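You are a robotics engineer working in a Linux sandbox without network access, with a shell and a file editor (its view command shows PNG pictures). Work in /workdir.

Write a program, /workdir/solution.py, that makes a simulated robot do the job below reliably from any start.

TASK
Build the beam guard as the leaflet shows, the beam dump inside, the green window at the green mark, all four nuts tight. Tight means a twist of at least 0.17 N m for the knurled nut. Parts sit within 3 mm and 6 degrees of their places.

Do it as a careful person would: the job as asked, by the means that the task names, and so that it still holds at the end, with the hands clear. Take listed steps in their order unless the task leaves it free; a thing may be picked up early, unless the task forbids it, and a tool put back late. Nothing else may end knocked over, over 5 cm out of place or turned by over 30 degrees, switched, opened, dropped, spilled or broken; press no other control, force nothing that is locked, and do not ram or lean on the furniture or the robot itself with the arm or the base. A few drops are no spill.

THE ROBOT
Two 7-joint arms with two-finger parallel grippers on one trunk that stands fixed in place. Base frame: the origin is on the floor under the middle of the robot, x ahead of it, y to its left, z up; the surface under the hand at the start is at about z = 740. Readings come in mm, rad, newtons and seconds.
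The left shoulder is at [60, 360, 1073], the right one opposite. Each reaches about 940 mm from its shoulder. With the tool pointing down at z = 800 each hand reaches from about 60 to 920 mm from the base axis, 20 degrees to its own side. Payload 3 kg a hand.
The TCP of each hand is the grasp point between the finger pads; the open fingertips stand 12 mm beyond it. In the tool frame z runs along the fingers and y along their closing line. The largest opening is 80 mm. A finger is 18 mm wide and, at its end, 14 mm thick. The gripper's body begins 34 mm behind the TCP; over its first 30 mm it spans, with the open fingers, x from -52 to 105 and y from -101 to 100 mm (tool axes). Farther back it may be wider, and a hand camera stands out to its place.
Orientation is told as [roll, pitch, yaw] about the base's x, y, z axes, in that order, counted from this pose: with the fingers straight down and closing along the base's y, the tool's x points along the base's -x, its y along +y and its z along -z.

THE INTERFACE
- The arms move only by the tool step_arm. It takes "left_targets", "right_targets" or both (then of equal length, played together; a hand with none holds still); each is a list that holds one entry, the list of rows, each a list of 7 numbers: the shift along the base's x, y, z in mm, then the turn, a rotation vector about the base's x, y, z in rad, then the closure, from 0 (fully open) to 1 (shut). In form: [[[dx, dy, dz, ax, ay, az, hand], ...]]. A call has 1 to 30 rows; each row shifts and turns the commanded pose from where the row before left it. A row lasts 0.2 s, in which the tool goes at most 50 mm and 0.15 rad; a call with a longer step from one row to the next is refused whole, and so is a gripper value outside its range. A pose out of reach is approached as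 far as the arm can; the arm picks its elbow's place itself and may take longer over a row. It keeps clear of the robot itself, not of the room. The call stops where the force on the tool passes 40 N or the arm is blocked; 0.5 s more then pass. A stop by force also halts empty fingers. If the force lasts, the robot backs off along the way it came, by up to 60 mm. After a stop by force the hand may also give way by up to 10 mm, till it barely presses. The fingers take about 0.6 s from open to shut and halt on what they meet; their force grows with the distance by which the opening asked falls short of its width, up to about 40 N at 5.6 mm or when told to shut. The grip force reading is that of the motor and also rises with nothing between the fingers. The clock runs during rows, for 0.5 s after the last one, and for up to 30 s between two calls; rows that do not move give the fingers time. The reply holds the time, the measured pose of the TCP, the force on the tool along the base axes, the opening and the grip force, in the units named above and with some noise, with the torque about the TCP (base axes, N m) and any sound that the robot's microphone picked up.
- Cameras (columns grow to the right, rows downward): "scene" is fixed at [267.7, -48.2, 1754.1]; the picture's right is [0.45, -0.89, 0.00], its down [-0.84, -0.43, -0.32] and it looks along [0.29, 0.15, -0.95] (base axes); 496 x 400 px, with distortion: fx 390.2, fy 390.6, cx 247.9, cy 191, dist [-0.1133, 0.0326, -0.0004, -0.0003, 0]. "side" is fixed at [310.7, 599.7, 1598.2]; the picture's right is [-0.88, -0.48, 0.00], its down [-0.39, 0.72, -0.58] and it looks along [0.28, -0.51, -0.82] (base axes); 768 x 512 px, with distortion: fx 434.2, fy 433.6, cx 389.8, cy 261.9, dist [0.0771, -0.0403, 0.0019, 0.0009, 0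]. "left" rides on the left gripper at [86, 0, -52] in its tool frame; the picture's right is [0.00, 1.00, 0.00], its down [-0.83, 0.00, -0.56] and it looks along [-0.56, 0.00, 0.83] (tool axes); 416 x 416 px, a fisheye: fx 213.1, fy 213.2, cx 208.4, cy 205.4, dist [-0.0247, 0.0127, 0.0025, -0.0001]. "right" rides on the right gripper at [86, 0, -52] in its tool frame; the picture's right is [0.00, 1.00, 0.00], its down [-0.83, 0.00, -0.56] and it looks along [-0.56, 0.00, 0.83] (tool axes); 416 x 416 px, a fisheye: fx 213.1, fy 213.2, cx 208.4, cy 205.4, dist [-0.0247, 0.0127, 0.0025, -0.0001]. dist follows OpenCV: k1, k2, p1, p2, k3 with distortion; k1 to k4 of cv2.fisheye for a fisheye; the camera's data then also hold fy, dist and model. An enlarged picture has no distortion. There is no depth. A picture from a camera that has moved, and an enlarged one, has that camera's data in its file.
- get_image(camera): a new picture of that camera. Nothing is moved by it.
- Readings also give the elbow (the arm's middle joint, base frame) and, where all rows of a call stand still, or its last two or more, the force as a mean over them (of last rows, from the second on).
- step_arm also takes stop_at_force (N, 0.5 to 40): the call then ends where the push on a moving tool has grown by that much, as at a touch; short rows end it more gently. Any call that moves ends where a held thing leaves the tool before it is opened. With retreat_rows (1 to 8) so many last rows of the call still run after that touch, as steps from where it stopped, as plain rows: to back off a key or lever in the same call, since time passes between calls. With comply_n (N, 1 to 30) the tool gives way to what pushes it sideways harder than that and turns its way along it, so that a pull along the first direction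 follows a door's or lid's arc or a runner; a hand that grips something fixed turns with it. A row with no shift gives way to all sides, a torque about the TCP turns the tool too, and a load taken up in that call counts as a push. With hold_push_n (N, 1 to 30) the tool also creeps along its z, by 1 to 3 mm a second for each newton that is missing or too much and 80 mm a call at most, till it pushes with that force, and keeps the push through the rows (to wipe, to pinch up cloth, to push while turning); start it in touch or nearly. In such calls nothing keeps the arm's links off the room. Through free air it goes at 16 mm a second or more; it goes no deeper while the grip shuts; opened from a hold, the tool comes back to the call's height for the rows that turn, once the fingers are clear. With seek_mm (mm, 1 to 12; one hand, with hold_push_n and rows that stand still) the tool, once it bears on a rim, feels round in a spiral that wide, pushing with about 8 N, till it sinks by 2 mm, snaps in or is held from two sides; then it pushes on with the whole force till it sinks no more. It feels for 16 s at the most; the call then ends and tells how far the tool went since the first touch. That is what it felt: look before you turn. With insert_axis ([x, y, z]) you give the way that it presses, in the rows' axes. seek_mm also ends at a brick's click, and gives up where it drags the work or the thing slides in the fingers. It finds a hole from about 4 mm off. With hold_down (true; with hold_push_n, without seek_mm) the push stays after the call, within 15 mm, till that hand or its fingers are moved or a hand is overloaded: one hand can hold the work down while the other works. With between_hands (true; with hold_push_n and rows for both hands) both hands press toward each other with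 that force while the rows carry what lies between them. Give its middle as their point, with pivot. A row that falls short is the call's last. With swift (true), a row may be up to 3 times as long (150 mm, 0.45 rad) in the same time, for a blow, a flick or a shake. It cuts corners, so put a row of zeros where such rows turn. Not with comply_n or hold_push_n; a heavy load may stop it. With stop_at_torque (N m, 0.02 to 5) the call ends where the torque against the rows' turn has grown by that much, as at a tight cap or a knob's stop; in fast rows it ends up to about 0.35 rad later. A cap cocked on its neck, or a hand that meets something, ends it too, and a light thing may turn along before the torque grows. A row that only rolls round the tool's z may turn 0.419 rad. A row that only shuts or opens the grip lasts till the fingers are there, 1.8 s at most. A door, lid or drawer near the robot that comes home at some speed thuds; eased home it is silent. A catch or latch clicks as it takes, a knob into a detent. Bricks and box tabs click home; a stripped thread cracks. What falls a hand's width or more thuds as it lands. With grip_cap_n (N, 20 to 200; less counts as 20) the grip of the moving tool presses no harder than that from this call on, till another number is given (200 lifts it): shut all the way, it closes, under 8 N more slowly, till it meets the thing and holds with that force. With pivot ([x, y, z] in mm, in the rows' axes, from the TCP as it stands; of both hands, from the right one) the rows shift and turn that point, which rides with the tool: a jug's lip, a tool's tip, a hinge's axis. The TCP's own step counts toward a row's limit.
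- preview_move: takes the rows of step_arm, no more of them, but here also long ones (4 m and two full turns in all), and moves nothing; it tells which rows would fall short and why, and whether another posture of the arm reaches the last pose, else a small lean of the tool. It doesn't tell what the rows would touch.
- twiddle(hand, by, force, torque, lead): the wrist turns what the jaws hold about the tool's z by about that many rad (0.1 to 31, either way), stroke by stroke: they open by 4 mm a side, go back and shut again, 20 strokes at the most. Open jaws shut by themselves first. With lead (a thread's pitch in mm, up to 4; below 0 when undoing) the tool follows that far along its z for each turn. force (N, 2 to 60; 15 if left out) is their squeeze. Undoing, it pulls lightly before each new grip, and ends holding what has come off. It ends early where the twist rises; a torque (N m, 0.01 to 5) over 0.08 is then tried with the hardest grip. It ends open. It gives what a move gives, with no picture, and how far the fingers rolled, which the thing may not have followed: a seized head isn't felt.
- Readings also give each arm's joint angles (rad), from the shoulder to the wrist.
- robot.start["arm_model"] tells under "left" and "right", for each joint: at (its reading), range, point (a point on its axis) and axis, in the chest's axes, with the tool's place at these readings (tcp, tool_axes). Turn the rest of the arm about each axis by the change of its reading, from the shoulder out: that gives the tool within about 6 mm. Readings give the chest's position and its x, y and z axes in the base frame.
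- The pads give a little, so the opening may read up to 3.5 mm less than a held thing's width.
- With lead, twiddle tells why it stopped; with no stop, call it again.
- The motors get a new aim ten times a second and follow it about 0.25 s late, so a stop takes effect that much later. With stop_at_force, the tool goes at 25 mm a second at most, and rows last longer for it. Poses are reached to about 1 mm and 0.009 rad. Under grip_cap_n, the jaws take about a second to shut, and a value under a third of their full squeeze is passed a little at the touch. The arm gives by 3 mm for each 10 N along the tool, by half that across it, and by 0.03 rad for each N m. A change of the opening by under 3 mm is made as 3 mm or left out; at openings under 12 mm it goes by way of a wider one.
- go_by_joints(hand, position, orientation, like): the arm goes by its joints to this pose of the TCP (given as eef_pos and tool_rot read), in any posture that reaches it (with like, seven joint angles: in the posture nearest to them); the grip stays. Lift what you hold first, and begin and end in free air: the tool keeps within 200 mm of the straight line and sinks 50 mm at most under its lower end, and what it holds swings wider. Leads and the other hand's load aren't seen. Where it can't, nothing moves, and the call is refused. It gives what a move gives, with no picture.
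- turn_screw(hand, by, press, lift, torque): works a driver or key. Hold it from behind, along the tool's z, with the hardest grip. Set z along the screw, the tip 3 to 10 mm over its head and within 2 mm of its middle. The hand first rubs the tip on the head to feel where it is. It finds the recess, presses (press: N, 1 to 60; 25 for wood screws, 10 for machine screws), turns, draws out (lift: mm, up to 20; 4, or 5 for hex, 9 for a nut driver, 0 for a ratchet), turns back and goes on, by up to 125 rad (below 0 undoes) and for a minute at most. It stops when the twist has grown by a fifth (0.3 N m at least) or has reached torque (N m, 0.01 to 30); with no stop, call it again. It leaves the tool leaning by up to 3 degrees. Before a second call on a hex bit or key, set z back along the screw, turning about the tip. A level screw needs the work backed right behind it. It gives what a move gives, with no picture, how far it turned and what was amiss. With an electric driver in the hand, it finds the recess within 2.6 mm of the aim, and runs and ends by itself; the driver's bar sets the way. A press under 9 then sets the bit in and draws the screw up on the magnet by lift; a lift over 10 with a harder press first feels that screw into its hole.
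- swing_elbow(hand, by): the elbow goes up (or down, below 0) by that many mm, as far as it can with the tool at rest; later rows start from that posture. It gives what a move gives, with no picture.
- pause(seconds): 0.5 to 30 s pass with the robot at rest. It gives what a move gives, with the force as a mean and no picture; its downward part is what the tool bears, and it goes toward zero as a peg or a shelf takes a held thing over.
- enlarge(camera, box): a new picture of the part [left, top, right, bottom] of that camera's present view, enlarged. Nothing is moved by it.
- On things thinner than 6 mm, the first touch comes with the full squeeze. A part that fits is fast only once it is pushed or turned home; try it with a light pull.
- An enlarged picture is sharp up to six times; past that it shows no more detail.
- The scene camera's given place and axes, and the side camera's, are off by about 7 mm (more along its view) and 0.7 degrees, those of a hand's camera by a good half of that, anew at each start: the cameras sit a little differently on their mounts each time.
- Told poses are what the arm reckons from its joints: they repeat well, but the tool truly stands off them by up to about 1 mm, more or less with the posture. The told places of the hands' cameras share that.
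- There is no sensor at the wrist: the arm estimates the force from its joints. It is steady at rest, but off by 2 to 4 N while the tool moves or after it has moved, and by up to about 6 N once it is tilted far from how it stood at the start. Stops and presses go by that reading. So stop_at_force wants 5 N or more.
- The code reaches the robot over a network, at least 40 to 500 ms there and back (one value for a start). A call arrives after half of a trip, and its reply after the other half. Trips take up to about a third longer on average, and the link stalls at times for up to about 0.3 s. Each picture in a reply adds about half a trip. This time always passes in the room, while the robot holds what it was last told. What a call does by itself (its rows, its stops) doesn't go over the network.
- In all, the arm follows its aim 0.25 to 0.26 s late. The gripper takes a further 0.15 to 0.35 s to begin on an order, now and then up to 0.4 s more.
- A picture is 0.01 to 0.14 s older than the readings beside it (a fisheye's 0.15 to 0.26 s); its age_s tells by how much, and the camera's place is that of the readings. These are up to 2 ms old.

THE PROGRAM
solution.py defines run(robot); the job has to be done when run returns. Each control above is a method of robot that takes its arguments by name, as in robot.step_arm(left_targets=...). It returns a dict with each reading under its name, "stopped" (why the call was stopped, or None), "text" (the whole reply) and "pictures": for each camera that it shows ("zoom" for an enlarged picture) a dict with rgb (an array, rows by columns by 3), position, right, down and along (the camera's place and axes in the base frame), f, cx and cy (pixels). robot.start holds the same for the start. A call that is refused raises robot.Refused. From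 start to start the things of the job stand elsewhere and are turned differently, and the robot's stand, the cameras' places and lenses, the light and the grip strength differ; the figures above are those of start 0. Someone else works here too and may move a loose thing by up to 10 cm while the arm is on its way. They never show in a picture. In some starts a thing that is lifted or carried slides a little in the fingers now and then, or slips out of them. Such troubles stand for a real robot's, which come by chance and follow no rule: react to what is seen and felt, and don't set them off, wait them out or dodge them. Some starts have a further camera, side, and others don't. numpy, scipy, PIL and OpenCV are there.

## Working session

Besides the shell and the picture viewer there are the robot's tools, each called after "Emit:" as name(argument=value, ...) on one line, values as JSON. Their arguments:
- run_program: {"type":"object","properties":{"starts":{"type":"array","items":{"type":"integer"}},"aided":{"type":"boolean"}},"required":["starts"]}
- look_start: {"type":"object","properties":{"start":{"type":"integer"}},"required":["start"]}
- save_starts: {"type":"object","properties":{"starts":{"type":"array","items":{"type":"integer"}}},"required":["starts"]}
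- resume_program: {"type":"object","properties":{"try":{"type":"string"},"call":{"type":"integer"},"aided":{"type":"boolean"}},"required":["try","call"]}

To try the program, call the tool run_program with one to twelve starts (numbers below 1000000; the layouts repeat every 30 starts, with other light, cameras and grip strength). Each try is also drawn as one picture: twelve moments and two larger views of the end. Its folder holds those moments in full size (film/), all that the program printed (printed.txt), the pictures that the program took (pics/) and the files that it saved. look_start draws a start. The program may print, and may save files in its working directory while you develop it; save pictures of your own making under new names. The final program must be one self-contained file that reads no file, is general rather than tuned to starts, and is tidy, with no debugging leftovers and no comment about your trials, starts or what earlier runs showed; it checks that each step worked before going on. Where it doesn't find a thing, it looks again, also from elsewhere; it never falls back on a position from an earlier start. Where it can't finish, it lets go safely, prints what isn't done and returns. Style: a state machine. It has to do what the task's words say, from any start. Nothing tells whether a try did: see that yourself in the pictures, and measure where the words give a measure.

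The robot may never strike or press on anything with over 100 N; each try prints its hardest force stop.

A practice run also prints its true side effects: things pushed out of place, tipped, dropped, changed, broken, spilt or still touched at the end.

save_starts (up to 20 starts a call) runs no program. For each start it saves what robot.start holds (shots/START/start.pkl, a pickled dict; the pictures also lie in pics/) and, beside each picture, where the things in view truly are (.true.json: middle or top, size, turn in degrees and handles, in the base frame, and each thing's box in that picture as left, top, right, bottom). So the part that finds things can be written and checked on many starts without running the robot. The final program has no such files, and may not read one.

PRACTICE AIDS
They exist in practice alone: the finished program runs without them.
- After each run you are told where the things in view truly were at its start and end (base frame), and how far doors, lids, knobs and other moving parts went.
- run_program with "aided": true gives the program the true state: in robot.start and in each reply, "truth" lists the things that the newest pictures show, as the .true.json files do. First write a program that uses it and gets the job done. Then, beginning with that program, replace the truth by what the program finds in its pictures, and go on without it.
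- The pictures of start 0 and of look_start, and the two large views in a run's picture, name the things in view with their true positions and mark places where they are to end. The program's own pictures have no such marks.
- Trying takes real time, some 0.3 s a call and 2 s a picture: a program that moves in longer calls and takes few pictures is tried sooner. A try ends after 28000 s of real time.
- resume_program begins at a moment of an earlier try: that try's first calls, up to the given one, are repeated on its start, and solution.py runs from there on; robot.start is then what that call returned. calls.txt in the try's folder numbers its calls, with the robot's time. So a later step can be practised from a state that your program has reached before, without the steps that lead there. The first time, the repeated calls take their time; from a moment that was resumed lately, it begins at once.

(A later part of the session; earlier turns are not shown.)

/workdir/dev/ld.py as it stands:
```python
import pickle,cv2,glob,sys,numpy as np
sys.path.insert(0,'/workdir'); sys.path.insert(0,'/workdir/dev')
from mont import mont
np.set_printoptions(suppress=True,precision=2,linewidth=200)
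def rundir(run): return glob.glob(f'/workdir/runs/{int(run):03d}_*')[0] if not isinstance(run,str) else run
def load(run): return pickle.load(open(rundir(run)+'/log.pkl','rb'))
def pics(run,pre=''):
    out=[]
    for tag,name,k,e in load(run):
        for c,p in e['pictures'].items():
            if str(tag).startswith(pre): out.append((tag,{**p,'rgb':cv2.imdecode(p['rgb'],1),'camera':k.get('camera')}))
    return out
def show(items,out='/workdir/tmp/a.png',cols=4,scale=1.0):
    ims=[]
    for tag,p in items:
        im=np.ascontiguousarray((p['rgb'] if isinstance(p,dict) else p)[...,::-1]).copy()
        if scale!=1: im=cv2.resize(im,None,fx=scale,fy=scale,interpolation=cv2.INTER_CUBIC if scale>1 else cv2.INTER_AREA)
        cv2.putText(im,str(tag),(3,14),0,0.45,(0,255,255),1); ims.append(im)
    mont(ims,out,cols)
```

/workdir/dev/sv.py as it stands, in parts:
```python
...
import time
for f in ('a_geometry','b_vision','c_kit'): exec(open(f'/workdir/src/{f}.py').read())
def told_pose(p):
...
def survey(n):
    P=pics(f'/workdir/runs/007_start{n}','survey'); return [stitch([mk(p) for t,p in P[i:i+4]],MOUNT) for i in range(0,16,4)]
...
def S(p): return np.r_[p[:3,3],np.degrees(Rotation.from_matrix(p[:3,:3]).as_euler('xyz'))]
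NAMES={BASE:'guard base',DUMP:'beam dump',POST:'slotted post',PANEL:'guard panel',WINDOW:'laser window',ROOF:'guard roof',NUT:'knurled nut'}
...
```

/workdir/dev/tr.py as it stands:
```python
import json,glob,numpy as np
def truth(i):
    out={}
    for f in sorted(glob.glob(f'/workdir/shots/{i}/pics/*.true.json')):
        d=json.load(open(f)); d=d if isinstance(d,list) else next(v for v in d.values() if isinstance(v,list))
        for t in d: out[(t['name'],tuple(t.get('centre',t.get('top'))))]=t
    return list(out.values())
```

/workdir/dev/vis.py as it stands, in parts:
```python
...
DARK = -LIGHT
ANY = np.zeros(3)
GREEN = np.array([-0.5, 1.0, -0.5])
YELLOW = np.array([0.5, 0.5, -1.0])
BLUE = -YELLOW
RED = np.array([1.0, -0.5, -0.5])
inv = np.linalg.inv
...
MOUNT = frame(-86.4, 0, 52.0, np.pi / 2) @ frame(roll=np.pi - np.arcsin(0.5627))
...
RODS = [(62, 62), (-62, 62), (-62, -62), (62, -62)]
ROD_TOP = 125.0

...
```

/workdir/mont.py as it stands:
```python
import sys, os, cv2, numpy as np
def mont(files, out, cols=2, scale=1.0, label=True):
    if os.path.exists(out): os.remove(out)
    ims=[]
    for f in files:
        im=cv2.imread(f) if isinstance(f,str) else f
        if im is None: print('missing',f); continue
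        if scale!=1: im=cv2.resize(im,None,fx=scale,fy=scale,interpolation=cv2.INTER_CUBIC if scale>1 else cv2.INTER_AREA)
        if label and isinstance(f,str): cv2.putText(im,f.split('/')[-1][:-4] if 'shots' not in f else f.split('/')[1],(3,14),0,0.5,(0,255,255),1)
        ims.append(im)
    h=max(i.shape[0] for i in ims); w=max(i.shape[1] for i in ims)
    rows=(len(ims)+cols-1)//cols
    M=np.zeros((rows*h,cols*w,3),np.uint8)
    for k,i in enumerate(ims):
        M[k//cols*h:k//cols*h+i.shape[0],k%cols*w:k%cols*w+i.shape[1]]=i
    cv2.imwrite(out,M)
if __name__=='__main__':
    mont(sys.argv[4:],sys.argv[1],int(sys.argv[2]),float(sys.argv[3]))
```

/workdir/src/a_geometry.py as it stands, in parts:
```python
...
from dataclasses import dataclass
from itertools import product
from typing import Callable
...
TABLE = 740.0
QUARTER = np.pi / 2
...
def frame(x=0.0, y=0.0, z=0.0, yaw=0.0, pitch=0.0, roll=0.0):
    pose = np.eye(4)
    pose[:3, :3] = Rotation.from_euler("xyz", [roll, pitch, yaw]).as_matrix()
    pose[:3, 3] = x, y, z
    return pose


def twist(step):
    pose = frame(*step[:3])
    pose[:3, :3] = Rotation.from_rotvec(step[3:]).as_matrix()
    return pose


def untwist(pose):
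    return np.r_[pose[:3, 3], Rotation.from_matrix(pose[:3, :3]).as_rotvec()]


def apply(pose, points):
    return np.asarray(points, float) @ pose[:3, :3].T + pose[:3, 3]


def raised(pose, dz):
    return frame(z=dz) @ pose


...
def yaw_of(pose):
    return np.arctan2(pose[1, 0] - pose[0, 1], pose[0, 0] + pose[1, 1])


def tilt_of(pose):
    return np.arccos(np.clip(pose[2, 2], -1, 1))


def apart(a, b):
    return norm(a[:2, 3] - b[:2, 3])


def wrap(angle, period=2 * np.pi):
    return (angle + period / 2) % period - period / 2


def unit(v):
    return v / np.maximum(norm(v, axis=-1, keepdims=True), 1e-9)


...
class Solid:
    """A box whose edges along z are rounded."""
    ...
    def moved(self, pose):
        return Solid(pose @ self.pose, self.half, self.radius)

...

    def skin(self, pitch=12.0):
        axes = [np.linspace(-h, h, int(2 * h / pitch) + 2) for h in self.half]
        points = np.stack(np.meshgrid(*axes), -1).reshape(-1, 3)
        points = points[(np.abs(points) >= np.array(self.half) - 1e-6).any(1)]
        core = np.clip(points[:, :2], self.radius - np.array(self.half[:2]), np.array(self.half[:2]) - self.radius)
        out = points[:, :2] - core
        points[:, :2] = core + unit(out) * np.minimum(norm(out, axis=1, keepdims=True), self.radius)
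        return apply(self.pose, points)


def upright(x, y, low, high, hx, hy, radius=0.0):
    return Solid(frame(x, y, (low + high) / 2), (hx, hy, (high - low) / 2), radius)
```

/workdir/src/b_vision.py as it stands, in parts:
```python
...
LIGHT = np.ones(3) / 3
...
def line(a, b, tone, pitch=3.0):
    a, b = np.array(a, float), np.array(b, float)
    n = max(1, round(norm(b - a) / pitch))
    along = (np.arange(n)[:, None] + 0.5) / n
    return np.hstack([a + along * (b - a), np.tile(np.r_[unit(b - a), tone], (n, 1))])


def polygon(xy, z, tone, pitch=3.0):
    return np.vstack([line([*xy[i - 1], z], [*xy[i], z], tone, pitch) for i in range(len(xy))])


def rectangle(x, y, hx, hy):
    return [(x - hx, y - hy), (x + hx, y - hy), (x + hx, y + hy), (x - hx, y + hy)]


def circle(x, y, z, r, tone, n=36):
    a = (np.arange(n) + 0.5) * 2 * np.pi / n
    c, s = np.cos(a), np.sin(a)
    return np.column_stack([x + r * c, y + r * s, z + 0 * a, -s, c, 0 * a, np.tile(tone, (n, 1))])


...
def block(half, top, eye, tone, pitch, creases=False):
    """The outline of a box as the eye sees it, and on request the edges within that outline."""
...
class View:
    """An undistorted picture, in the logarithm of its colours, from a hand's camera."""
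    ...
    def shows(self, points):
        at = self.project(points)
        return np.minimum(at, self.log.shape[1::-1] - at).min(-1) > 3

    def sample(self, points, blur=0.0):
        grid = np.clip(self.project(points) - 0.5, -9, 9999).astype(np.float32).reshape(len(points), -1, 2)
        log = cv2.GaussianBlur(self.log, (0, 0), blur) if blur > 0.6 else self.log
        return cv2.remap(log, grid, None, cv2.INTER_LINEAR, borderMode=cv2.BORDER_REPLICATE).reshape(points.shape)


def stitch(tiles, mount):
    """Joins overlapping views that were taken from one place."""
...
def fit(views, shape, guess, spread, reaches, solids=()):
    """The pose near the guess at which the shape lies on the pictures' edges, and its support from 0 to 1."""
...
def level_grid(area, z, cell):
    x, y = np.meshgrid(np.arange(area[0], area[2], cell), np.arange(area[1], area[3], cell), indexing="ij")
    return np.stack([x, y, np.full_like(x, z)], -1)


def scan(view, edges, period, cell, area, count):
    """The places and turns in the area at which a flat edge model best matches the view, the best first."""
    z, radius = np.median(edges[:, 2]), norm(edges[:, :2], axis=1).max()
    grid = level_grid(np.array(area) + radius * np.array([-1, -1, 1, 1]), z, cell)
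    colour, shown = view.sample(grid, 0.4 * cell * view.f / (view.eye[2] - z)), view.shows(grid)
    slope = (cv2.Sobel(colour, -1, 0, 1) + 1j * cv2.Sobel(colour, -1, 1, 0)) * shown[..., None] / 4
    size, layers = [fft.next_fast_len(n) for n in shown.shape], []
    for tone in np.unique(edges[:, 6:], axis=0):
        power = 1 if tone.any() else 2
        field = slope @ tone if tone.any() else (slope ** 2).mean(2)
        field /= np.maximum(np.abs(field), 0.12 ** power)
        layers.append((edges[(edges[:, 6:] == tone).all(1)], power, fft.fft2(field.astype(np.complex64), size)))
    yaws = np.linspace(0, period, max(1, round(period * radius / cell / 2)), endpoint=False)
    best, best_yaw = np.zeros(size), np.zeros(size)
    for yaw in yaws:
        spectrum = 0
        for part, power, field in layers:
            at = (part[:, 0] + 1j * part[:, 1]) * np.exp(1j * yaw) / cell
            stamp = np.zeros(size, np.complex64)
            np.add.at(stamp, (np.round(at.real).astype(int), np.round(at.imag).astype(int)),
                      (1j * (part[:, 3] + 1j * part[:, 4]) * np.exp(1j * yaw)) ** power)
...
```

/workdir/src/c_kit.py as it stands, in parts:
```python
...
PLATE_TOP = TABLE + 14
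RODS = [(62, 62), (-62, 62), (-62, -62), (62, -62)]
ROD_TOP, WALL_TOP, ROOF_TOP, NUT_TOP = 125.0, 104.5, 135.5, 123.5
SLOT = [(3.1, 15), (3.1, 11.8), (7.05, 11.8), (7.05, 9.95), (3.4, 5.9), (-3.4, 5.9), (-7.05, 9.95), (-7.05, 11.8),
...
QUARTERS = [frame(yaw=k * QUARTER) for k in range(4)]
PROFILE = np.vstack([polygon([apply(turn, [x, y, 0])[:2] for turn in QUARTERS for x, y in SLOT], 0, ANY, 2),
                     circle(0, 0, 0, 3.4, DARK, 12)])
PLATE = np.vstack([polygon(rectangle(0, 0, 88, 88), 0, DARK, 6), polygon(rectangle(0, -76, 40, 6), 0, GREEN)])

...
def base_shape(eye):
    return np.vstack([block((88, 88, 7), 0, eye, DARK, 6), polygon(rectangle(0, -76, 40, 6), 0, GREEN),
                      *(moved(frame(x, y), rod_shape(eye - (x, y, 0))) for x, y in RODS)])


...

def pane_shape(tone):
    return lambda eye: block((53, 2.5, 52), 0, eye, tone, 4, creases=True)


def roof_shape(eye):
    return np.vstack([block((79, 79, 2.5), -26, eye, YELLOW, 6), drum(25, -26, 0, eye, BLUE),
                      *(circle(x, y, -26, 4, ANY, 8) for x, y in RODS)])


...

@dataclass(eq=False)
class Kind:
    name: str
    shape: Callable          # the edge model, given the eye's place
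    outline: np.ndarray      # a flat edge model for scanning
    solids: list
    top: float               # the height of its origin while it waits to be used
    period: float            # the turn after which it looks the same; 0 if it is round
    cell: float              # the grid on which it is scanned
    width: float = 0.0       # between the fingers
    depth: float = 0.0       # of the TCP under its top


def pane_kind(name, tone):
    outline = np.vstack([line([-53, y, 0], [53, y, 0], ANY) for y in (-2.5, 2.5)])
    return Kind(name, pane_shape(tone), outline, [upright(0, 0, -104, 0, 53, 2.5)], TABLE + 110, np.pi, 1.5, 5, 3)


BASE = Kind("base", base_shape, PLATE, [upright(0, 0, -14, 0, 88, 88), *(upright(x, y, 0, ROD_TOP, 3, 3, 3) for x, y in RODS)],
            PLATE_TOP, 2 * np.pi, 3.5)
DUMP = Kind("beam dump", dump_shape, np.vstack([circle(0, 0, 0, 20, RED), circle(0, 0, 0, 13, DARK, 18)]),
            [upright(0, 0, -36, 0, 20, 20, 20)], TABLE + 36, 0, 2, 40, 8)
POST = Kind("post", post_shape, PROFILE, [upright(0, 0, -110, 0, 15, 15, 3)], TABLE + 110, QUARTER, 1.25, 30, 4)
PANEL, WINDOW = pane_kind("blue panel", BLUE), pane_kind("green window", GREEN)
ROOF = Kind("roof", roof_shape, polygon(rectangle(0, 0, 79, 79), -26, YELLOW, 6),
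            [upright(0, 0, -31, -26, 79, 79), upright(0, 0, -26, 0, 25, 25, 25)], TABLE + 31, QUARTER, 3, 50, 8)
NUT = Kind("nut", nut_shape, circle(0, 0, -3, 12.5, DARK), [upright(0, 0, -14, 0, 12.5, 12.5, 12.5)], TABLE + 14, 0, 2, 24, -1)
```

```bash
cd /workdir; grep -n -i -A3 'reach\|short\|preview' runs/004_start0/printed.txt | cut -c1-700 | head -30; grep -n preview runs/004_start0/solution.py; cd dev; python3 -c "
from ld import *
seen=set()
for t,n,k,e in load(9):
    if e.get('stopped') and e['stopped'][20:60] not in seen: seen.add(e['stopped'][20:60]); print(e['stopped'],[k for k in e if not k.startswith(('left_','right_'))]); 
print([k for k in load(11)[8][3] if not k.startswith(('left_','right_'))])
"
```

```text
48:{'stopped': None, 'text': 'left hand would fall short: row 1 (row 1: the arm is stretched; short by 232.0 mm and 0.0 rad; no clear posture reaches the last pose from here)', 'left hand would fall short': 'row 1 (row 1: the arm is stretched; short by 232.0 mm and 0.0 rad; no clear posture reaches the last pose from here)', 'truth': [{'name': 'guard base', 'centre': [590.0, 39.0, 809.0], 'size': [176.0, 176.0, 139.0], 'yaw': -87.0, 'tilt': 0, 'foot_top_z': [740.0, 879.0]}, {'name': 'beam dump', 'centre': [663.0, 267.0, 758.0], 'size': [40.0, 40.0, 36.0], 'yaw': -107.0, 'tilt': 0, 'foot_top_z': [740.0, 776.0]}, {'name': 'guard panel', 'centre': [660.0, -135.0, 798.0], 'size': [106.0, 5.0, 10
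53:    print(robot.preview_move(left_targets=[[[400,0,0,0,0,0,0]]]))
stopped in row 25 (left hand): the force on the tool changed by as much as was asked; the commanded pose now lies on the row's line, as far along as the tool got ['stopped', 'text', 'time_s', "left joints allow a turn about the tool's z of", 'chest position', 'chest axes', 'stopped in row 25 (left hand)', 'truth', 'pictures']
stopped in row 25 (right hand): the force on the tool changed by as much as was asked; the commanded pose now lies on the row's line, as far along as the tool got ['stopped', 'text', 'time_s', "right joints allow a turn about the tool's z of", 'chest position', 'chest axes', 'stopped in row 25 (right hand)', 'truth', 'pictures']
['stopped', 'text', 'time_s', 'left hand out of reach, approached as far as the arm can', "left joints allow a turn about the tool's z of", 'chest position', 'chest axes', 'truth', 'pictures']
```

```bash
cd /workdir/src; python3 - <<'E'
s=open('c_kit.py').read()
s=s.replace("ROD_TOP, WALL_TOP, ROOF_TOP, NUT_TOP = 125.0, 104.5, 135.5, 123.5","ROD_TOP = 125.0")
s=s.replace("PLATE = np.vstack([polygon(rectangle(0, 0, 88, 88), 0, DARK, 6), polygon(rectangle(0, -76, 40, 6), 0, GREEN)])",
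"MARK = polygon(rectangle(0, -76, 40, 6), 0, GREEN)")
s=s.replace("DARK, 6), polygon(rectangle(0, -76, 40, 6), 0, GREEN),","DARK, 6), MARK,")
s=s[:s.index('@dataclass(eq=False)\nclass Kind')]+'''@dataclass(eq=False)
class Kind:
    name: str
    shape: Callable          # its edge model, given the eye's place
    outline: np.ndarray      # a flat edge model to scan for
    cell: float              # the grid of that scan
    solids: list
    top: float               # the height of its origin while it waits to be used
    period: float            # the turn after which it is the same again; 0 if it is round
    width: float = 0.0       # between the fingers
    play: float = 0.0        # left between it and each open finger
    depth: float = 0.0       # of the TCP under its top
    paint: np.ndarray = None  # a tone that it must show

    @property
    def opening(self):
        return self.width + 2 * self.play

    def turns(self):
        return [frame(yaw=yaw) for yaw in np.arange(0, 6.28, self.period or np.pi / 12)]


def pane_kind(name, tone):
    outline = np.vstack([*(line([-53, y, 0], [53, y, 0], ANY) for y in (-2.5, 2.5))])
    return Kind(name, lambda eye: block((53, 2.5, 52), 0, eye, tone, 4, creases=True), outline, 1.5,
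                [upright(0, 0, -104, 0, 53, 2.5)], TABLE + 110, np.pi, 5, 9, 3, tone)


BASE = Kind("base", base_shape, np.vstack([polygon(rectangle(0, 0, 88, 88), 0, DARK, 6), MARK]), 3.5,
            [upright(0, 0, -14, 0, 88, 88), *(upright(x, y, 0, ROD_TOP, 3, 3, 3) for x, y in RODS)], PLATE_TOP, 2 * np.pi)
DUMP = Kind("beam dump", dump_shape, np.vstack([circle(0, 0, 0, 20, RED), circle(0, 0, 0, 13, DARK, 18)]), 2,
            [upright(0, 0, -36, 0, 20, 20, 20)], TABLE + 36, 0, 40, 9, 8, RED)
POST = Kind("post", post_shape, PROFILE, 1.25, [upright(0, 0, -110, 0, 15, 15, 3)], TABLE + 110, QUARTER, 30, 10, 4)
PANEL, WINDOW = pane_kind("blue panel", BLUE), pane_kind("green window", GREEN)
ROOF = Kind("roof", roof_shape, polygon(rectangle(0, 0, 79, 79), -26, YELLOW, 6), 3,
            [upright(0, 0, -31, -26, 79, 79), upright(0, 0, -26, 0, 25, 25, 25)], TABLE + 31, QUARTER, 50, 10, 7)
NUT = Kind("nut", nut_shape, circle(0, 0, -3, 12.5, DARK), 2, [upright(0, 0, -14, 0, 12.5, 12.5, 12.5)], TABLE + 14, 0, 24, 7.5, -1)
LEAFLET = Kind("leaflet", leaflet_shape,
               np.vstack([line([-96.5, 210, 0], [-96.5, -210, 0], BLUE, 8),
                          *(line([-96.5, y - 25, 0], [-96.5, y + 25, 0], BLUE, 4) for y in (-240, 240))]), 5,
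               [Solid(frame(-48.2, 0, 132.5, pitch=0.349) @ frame(75), (75, 210, 141))], TABLE, 2 * np.pi)


@dataclass(eq=False)
class Seat:
    """A part's place on the base, and how far above it the part begins to engage."""
    kind: Kind
    pose: np.ndarray
    entry: float


STEPS = [[Seat(DUMP, frame(z=30), 6)],
         [Seat(POST, frame(x, y, 105), 130) for x, y in RODS],
         [Seat(PANEL, turn @ frame(0, -62, 104), 105) for turn in QUARTERS[1:]],
         [Seat(WINDOW, frame(0, -62, 104), 105)],
         [Seat(ROOF, frame(z=136), 20)],
         [Seat(NUT, frame(x, y, 124), 15) for x, y in RODS]]
SEATS = [seat for step in STEPS for seat in step]


@dataclass(eq=False)
class Thing:
    kind: Kind
    pose: np.ndarray

    def solids(self):
        return [solid.moved(self.pose) for solid in self.kind.solids]

    def skin(self):
        return np.vstack([solid.skin() for solid in self.solids()])


'''
a=s.index('def pane_shape'); b=s.index('def roof_shape'); s=s[:a]+s[b:]
s=s.replace("np.vstack([*(line([-53, y, 0], [53, y, 0], ANY) for y in (-2.5, 2.5))])","np.vstack([line([-53, y, 0], [53, y, 0], ANY) for y in (-2.5, 2.5)])")
open('c_kit.py','w').write(s)
s=open('a_geometry.py').read().replace("def skin(self, pitch=12.0):","def skin(self, pitch=8.0):")
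open('a_geometry.py','w').write(s)
E
cat > d_arm.py <<'E'
# ---------------------------------------------------------------- the arms

class Setback(Exception):
    """A step did not work out."""


HAND = [upright(0, 0, 34, 100, 31, 101, 10), upright(41, 0, 34, 85, 11, 22), upright(-70, 0, 34, 80, 35, 18),
        upright(0, 0, 100, 135, 45, 90, 45), upright(0, 0, 135, 260, 52, 52, 52)]
HAND_SKIN = np.vstack([solid.skin() for solid in HAND])


def fingers(gap):
    return [finger for s in (-1, 1) for finger in (upright(0, s * (gap / 2 + 7), -12, 8, 9, 7),
                                                   upright(0, s * (gap / 2 + 15), 8, 34, 10, 11))]


@cache
def hand_skin(gap):
    return np.vstack([HAND_SKIN, *(finger.skin(5) for finger in fingers(gap))])


class Arm:
    def __init__(self, robot, side):
        model = robot.start["arm_model"][side]
        self.robot, self.side, self.lens = robot, side, robot.start["pictures"][side]
        self.shoulder = np.add(robot.start["chest position"], model["point"][0])
        self.roll_middle, self.roll_limit = np.mean(model["range"][6]), np.ptp(model["range"][6]) / 2 - 0.3
        self.outward = np.sign(self.shoulder[1])
        self.mount, self.calibrated, self.closure = MOUNT, False, 0.0
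        self.load = None     # the held thing, with its pose in the hand
        self.read(robot.start)
        self.aim = self.pose

    def read(self, reply):
        self.pose = frame(*reply[self.side + "_eef_pos"], *reply[self.side + "_tool_rot"][::-1])
        self.gap = reply[self.side + "_finger_gap"]

    def middle_yaw(self, pose):
        """The yaw of the hand at this place with the last joint in the middle of its range."""
        x, y, _ = apply(pose, [0, 0, 207]) - self.shoulder
        return np.arctan2(y, x) + self.roll_middle

    def roll(self, pose):
        return wrap(yaw_of(pose) - self.middle_yaw(pose))

    def slack(self, pose):
        """By how much the pose lies within the arm's reach; below 0 if it does not."""
        wrist = (apply(pose, [0, 0, 207]) - self.shoulder) @ pose[:3, :3]
        span = np.hypot(norm(wrist[:2]) - 88, wrist[2])
        return min(706 - span, span - 235, 200 * (self.roll_limit - abs(self.roll(pose))))

    def within_reach(self, pose):
        for _ in range(40):
            if self.slack(pose) < 15:
                out = pose[:2, 3] - self.shoulder[:2]
                pose = frame(*unit(out) * 5 * np.sign(550 - norm(out))) @ pose
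        return pose

    def path(self, start, goal, step, turn):
        """Poses along the straight way, which turns the way round that the last joint allows."""
        yaws = [self.middle_yaw(pose) + self.roll(pose) for pose in (start, goal)]
        leans = [untwist(frame(yaw=-yaw) @ pose)[3:] for yaw, pose in zip(yaws, (start, goal))]
        shift, angle = goal[:3, 3] - start[:3, 3], np.hypot(yaws[1] - yaws[0], norm(leans[1] - leans[0]))
        n = int(max(1, np.ceil(norm(shift) / step), np.ceil(angle / turn)))
        return [frame(*(start[:3, 3] + t * shift), (1 - t) * yaws[0] + t * yaws[1])
                @ twist(np.r_[0, 0, 0, (1 - t) * leans[0] + t * leans[1]]) for t in np.linspace(0, 1, n + 1)]

    def move(self, goal, step=40.0, turn=0.14, rest=0, **stops):
        """Goes straight to the goal. Tells whether one of the given stops ended the move."""
        poses = self.path(self.aim, goal, step, turn)
        rows = [[*(b - a)[:3, 3].tolist(), *untwist(b @ inv(a))[3:].tolist(), self.closure] for a, b in zip(poses, poses[1:])]
        rows += [[0] * 6 + [self.closure]] * rest
        for first in range(0, len(rows), 30):
            reply = self.robot.step_arm(**{self.side + "_targets": [rows[first:first + 30]]}, **stops)
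            self.read(reply)
            short = any("out of reach" in key for key in reply)
            if reply["stopped"] or short:
                break
        else:
            error = untwist(inv(goal) @ self.pose)
            self.aim = goal @ twist(0.2 * error) if norm(error[:3]) < 3 else self.pose
            return False
        self.aim = self.pose
        if short or "asked" not in reply["stopped"]:
            raise Setback(f"the {self.side} arm was held up ({reply['stopped'] or 'out of reach'})")
        return True

    def lower(self, goal, force, step=3.0):
        """Goes down gently, and tells how far above the goal it met something. A touch counts when it repeats."""
        touch = np.inf
        while self.move(goal, step, stop_at_force=force):
            above = self.pose[2, 3] - goal[2, 3]
            if above > touch - 1.5 or above < 1.5:
                return above
            touch = above
            self.move(raised(goal, above + 3))
        return 0.0

    def settle(self, goal):
        for _ in range(3):
            self.move(goal, step=12, rest=2)
            if apart(self.pose, goal) < 0.4:
                break
            self.aim = self.aim @ twist(0.6 * untwist(inv(self.aim) @ self.pose))

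    def open_to(self, gap):
        self.closure = float(np.clip(1 - gap / 80, 0, 1))
        self.move(self.aim, rest=1)

    def holds(self, kind):
        return -3.5 < self.gap - kind.width < 2

    def solids(self):
        own = [HAND[0], *fingers(self.gap), *(self.load.solids() if self.load else [])]
        return [solid.moved(self.pose) for solid in own]

    def window(self, low, high):
        """An enlarged picture between two directions of view, given as tangents."""
        rays = np.stack(np.meshgrid(*np.linspace(low, high, 5).T), -1)
        radius = np.maximum(norm(rays, axis=-1, keepdims=True), 1e-9)
        angle = np.arctan(radius)
        at = rays / radius * angle * np.polyval([*self.lens["dist"][::-1], 1], angle ** 2) * self.lens["f"]
        at += (self.lens["cx"], self.lens["cy"])
        box = np.clip([at[:, 0, 0].max(), at[0, :, 1].max(), at[:, -1, 0].min(), at[-1, :, 1].min()], 0, len(self.lens["rgb"]))
        picture = self.robot.enlarge(camera=self.side, box=[round(edge) for edge in box])["pictures"]["zoom"]
        hand = self.pose.copy()
        axes = np.column_stack([picture[name] for name in ("right", "down", "along")])
        hand[:3, :3] = Rotation.from_matrix(axes @ MOUNT[:3, :3].T).as_matrix()
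        log = np.log(picture["rgb"].astype(np.float32) + 12)
        return View(log, picture["f"], (picture["cx"], picture["cy"]), hand, self.mount)

    def look(self, points, margin):
        """An enlarged picture that shows the points and so many mm round them."""
        seen = apply(inv(self.pose @ self.mount), points)
        depth = np.maximum(seen[:, 2:], 20)
        low, high = ((seen[:, :2] - margin) / depth).min(0), ((seen[:, :2] + margin) / depth).max(0)
        return self.window(np.clip(low, -1.3, 0.7), np.clip(high, -0.9, (1.3, 0.95)))

    def overview(self):
        return stitch([self.window((x, y), (x + 1, y + 1)) for x in (-0.95, -0.05) for y in (-1.2, -0.6)], self.mount)


E
sed -i 's/^from itertools import product/from functools import cache\nfrom itertools import product/' a_geometry.py
cd ../dev; python3 - <<'E'
from ld import *
for t,n,k,e in load(13):
    if e.get('stopped'): print(e['stopped']); break
E
```

```text
stopped in row 6 (left hand): the torque grew by the amount asked; the commanded pose is now the measured one
```

```bash
cd /workdir/src; python3 - <<'E'
s=open('d_arm.py').read()
s=s.replace('''            raise Setback(f"the {self.side} arm was held up ({reply['stopped'] or 'out of reach'})")
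        return True
''','''            raise Setback(f"the {self.side} arm was held up ({reply['stopped'] or 'out of reach'})")
        if "stop_at_force" in stops:
            way = unit((goal - poses[0])[:3, 3])
            self.aim = frame(*way * (way @ (self.pose - goal)[:3, 3])) @ goal
        return True
''')
open('d_arm.py','w').write(s)
E
cat > e_bench.py <<'E'
# ---------------------------------------------------------------- what is where

AREA = (220, -600, 960, 520)
MAP_CELL = 4.0
SURE = 0.45


def spread_of(kind, shift, height, lean, turn):
    return shift, shift, height, lean, lean, turn if kind.period else 0


def bench_colour(view):
    points = level_grid((330, -450, 750, 450), TABLE, 10)
    colours = view.sample(points)[view.shows(points)]
    return np.median(colours[colours @ LIGHT >= np.median(colours @ LIGHT)], 0)


def distinct(found, distance):
    """The poses with the best support among those that lie close together."""
    kept = []
    for pose, support in sorted(found, key=lambda pair: -pair[1]):
        if all(apart(pose, other) > distance for other, _ in kept):
            kept.append((pose, support))
    return kept


def tipped_nuts(place):
    return [frame(*place[:2, 3], TABLE + 13, yaw, tilt) @ frame(z=6) for tilt in (0.85, QUARTER) for yaw in np.arange(8) * np.pi / 4]


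class Bench:
    def __init__(self):
        self.base = None
        self.fitted = {}     # for each filled seat, its part's pose on the base
        self.loose = []
        self.leaflets = []
        self.room = None     # for each cell of the map, the distance to the nearest cell that is not bare bench

    def guard(self, base=None, fitted=None):
        base, fitted = self.base if base is None else base, self.fitted if fitted is None else fitted
        return [Thing(BASE, base), *(Thing(seat.kind, base @ pose) for seat, pose in fitted.items())]

    def solids(self, without=(), guard=None):
        things = [*self.leaflets, *self.loose, *(guard or (self.guard() if self.base is not None else []))]
        wall = [upright(leaflet.pose[0, 3] + 250, 0, TABLE, 1500, 100, 1000) for leaflet in self.leaflets[:1]]
        return wall + [solid for thing in things if thing not in without for solid in thing.solids()]

    def room_at(self, points):
        cells = np.round((points[..., :2] - AREA[:2]) / MAP_CELL).astype(int)
        return self.room[tuple(np.clip(cells, 0, np.array(self.room.shape) - 1).T)]

    def find_leaflets(self, views):
        face = np.array([(96.5 * (t - 1), y, 265 * t) for t in np.linspace(0.02, 0.4, 8) for y in np.linspace(-200, 200, 30)])
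        tones, found = [bench_colour(view) for view in views], []
        for view in views:
            for guess, _ in scan(view, moved(frame(z=TABLE), LEAFLET.outline), LEAFLET, (650, -900, 1050, 900), 12):
                if abs(yaw_of(guess)) < 0.6:
                    pose, support = fit(views, leaflet_shape, raised(guess, TABLE), (30, 30, 1, 0, 0, 0.1), (30, 20, 12, 8, 5))
                    points = apply(pose, face)[None]
                    colours = np.vstack([(v.sample(points) - tone)[v.shows(points)] for v, tone in zip(views, tones)])
                    card = np.sum((colours @ BLUE > 0.08) & (colours @ LIGHT > -0.25)) / (len(colours) + 20)
                    if card > 0.5 and support > 0.25:
                        found.append((pose, support * card))
        self.leaflets = [Thing(LEAFLET, pose) for pose, _ in sorted(distinct(found, 400), key=lambda pair: abs(pair[0][1, 3]))]

    def map_room(self, views):
        grid, bare = level_grid(AREA, TABLE, MAP_CELL), False
        for view in views:
            colour = view.sample(grid, 1.0) - bench_colour(view)
            bare |= (np.abs(colour @ BLUE) < 0.1) & (np.abs(colour @ GREEN) < 0.07) & (colour @ LIGHT > -0.6) & view.shows(grid)
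        self.room = cv2.distanceTransform(bare.astype(np.uint8), cv2.DIST_L2, 5) * MAP_CELL

    def fit_base(self, views, guess, reaches, solids=()):
        """Fits the base, leaving out the edges that its own parts hide."""
        parts = [solid for thing in self.guard(guess)[1:] for solid in thing.solids()]
        return fit(views, base_shape, guess, (2 * reaches[0], 2 * reaches[0], 1.5, 0, 0, 0.03 * reaches[0]), reaches, [*solids, *parts])

    def find_base(self, views):
        roofed, found = STEPS[4][0] in self.fitted, []
        kind, z = (ROOF, PLATE_TOP + STEPS[4][0].pose[2, 3]) if roofed else (BASE, PLATE_TOP)
        for view in views:
            for guess, _ in scan(view, moved(frame(z=z), kind.outline), kind, AREA, 2):
                found += [self.fit_base(views, raised(guess, PLATE_TOP) @ turn, (10, 6, 4)) for turn in QUARTERS]
        pose, support = max(found, key=lambda pair: pair[1], default=(None, 0))
        if support < 0.35:
            raise Setback("the base is not to be seen")
        self.base = pose

    def identify(self, views, kind, guess, reaches, solids):
        """Fits a loose part; its support is that of the two views which show it best."""
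        def judged(start, lean):
            pose, _ = fit(views, kind.shape, start, spread_of(kind, 10, 5, lean, 0.1), reaches, solids)
            supports = [fit([view], kind.shape, pose, (1, 1, 1, 0, 0, 0), reaches[-1:], solids)[1] for view in views]
            return pose, np.mean(sorted(support for support in supports if support)[-2:] or [0])

        best = judged(guess, 0.1 if tilt_of(guess) > 0.2 else 0)
        if kind is NUT and 0.2 < best[1] < 0.7:
            others = [judged(start, 0.2) for start in [frame(*guess[:2, 3], NUT.top + 3), *tipped_nuts(best[0])]]
            best = max([best, *((pose, support - 0.05) for pose, support in others)], key=lambda pair: pair[1])
        return best

    def find_parts(self, views):
        self.loose = []
        for kind in (POST, PANEL, WINDOW, ROOF, DUMP, NUT):
            wanted = sum(seat.kind is kind and seat not in self.fitted for seat in SEATS)
            if wanted:
                solids, outline = self.solids(), moved(frame(z=kind.top), kind.outline)
                guesses = distinct([peak for view in views for peak in scan(view, outline, kind, AREA, 2 * wanted + 4)], 7)
                found = [self.identify(views, kind, raised(guess, kind.top), (8, 5, 3, 2, 1.5), solids) for guess, _ in guesses]
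                found = [(pose, support) for pose, support in found if support > SURE and abs(pose[2, 3] - kind.top - 3) < 9
                         and np.abs(apply(inv(self.base), pose[:3, 3])[:2]).max() > 88]
                self.loose += [Thing(kind, pose) for pose, _ in distinct(found, 20)[:wanted]]


E
python3 - <<'E'
s=open('b_vision.py').read()
s=s.replace("def scan(view, edges, period, cell, area, count):","def scan(view, edges, kind, area, count):")
s=s.replace("    z, radius = np.median(edges[:, 2]), norm(edges[:, :2], axis=1).max()","    z, radius, cell = np.median(edges[:, 2]), norm(edges[:, :2], axis=1).max(), kind.cell")
s=s.replace("    slope = (cv2.Sobel","    if kind.paint is not None:\n        painted = ((colour - np.median(colour[shown], 0)) @ kind.paint > 0.25).astype(np.uint8)\n        shown &= cv2.dilate(painted, np.ones((5, 5))) > 0\n    slope = (cv2.Sobel")
s=s.replace("yaws = np.linspace(0, period, max(1, round(period * radius / cell / 2)), endpoint=False)","yaws = np.linspace(0, kind.period, max(1, round(kind.period * radius / cell / 2)), endpoint=False)")
open('b_vision.py','w').write(s)
E
cd ../dev; sed -i "s/for f in ('a_geometry','b_vision','c_kit')/for f in ('a_geometry','b_vision','c_kit','d_arm','e_bench')/; /^AREA=/d" sv.py
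cat > t9.py <<'E'
from sv import *
out=[]
for n in map(int,sys.argv[1:]):
    V=survey(n); T=truth(n); B=Bench(); t0=time.time()
    B.find_leaflets(V); B.find_base(V); B.map_room(V); t1=time.time(); B.find_parts(V)
    print(n,f'{t1-t0:.0f} {time.time()-t1:.0f}',[S(l.pose)[[0,1,5]].round() for l in B.leaflets],S(B.base)[[0,1,2,5]])
    for kind,name in NAMES.items():
        if kind is BASE: continue
        C=np.array([t['centre'][:2] for t in T if t['name']==name]); F=[t.pose for t in B.loose if t.kind is kind]
        print('   ',kind.name,len(F),[f'{norm(C-p[:2,3],axis=1).min():.0f}/{p[2,3]:.0f}/{np.degrees(tilt_of(p)):.0f}' for p in F],end='')
    print()
    out.append((n,np.repeat(np.clip(B.room*4+(B.room>0)*80,0,255).astype(np.uint8)[::-1,::-1,None],3,2)))
show(out,cols=5,scale=1.3)
E
python3 t9.py 15 12 2 7 9 11 17 26 5 23
```

```text
15 11 69 [array([896.,  69.,  -5.]), array([891., 562.,  -2.]), array([ 892., -696.,    1.])] [599.77 -56.54 757.84 -89.87]
    beam dump 1 ['3/781/0']    post 4 ['1/854/0', '7/853/0', '4/850/0', '7/850/0']    blue panel 3 ['1/854/0', '1/852/0', '6/847/0']    green window 1 ['0/852/0']    roof 1 ['6/771/0']    nut 4 ['2/757/0', '290/757/6', '131/753/92', '197/757/50']
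12 12 73 [array([952.,  10.,   1.]), array([942., 578.,  -2.])] [735.95 -39.92 753.46  -2.52]
    beam dump 1 ['9/782/0']    post 4 ['5/849/0', '6/848/0', '5/852/0', '7/848/0']    blue panel 3 ['4/851/0', '5/849/0', '5/849/0']    green window 0 []    roof 1 ['11/778/0']    nut 4 ['6/753/0', '200/758/91', '7/754/0', '182/764/50']
2 11 61 [array([820.,  -6.,   8.]), array([ 841., -593.,    0.])] [546.41  68.81 749.43 -86.01]
    beam dump 0 []    post 4 ['4/845/0', '1/850/0', '5/847/0', '1/849/0']    blue panel 1 ['1/857/0']    green window 1 ['2/846/0']    roof 0 []    nut 4 ['9/754/59', '3/755/0', '3/754/0', '3/754/0']
7 12 37 [array([ 800., -129.,   -1.]), array([795., 521.,   0.]), array([1050., -575.,   -0.])] [ 584.97 -116.32  753.27  -89.33]
    beam dump 1 ['4/772/0']    post 4 ['4/847/0', '3/848/0', '4/848/0', '5/848/0']    blue panel 2 ['4/845/0', '4/846/0']    green window 0 []    roof 1 ['2/776/0']    nut 4 ['296/754/47', '248/758/92', '2/752/49', '5/755/0']
9 5 31 [array([831.,  44.,  -3.]), array([ 791., -596.,   -0.])] [519.31 106.61 753.68 -87.98]
    beam dump 1 ['6/776/0']    post 4 ['3/851/0', '3/853/0', '5/851/0', '3/851/0']    blue panel 2 ['3/851/0', '4/851/0']    green window 1 ['2/853/0']    roof 1 ['6/771/0']    nut 4 ['297/753/0', '11/755/52', '244/757/94', '319/754/0']
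11 5 32 [array([809.,  29.,  -2.]), array([1047., -343.,    0.]), array([786., 550.,   1.])] [545.29 -30.41 751.34  38.81]
    beam dump 0 []    post 4 ['1/848/0', '2/847/0', '5/853/0', '1/848/0']    blue panel 2 ['1/845/0', '1/858/0']    green window 1 ['2/846/0']    roof 0 []    nut 4 ['1/752/0', '248/758/52', '286/765/52', '0/758/0']
17 5 31 [array([822., -96.,  -2.]), array([794., 469.,  -0.]), array([1054., -548.,   -0.])] [ 549.11 -116.49  753.85  -89.12]
    beam dump 1 ['3/776/0']    post 4 ['4/853/0', '2/851/0', '2/851/0', '2/851/0']    blue panel 3 ['1/850/0', '3/848/0', '1/853/0']    green window 0 []    roof 1 ['3/771/0']    nut 4 ['202/752/43', '2/753/0', '3/755/0', '256/754/88']
26 5 29 [array([844., -89.,   7.]), array([843., 516.,  -1.])] [571.84 -76.51 754.22  -1.04]
    beam dump 1 ['2/779/0']    post 4 ['1/850/0', '4/849/0', '1/851/0', '1/852/0']    blue panel 3 ['2/851/0', '1/851/0', '1/852/0']    green window 1 ['1/851/0']    roof 1 ['3/771/0']    nut 4 ['288/752/0', '2/754/0', '2/754/0', '3/754/0']
5 5 35 [array([926., -81.,   3.]), array([892., 521.,   0.])] [623.32 -63.12 751.06 -92.76]
    beam dump 1 ['6/774/0']    post 4 ['6/848/0', '10/851/0', '10/856/0', '12/853/0']    blue panel 3 ['14/849/0', '9/853/0', '11/855/0']    green window 1 ['11/854/0']    roof 0 []    nut 4 ['10/755/0', '9/754/0', '271/758/90', '273/756/0']
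23 5 31 [array([863.,   8.,   6.]), array([838., 565.,  -0.]), array([ 847., -696.,    1.])] [552.48  -6.14 751.66 -86.1 ]
    beam dump 1 ['2/776/0']    post 4 ['5/852/0', '1/847/0', '4/852/0', '1/848/0']    blue panel 3 ['4/852/0', '5/852/0', '5/851/0']    green window 1 ['5/852/0']    roof 1 ['1/766/0']    nut 4 ['289/757/52', '257/750/91', '4/749/0', '5/749/0']
```

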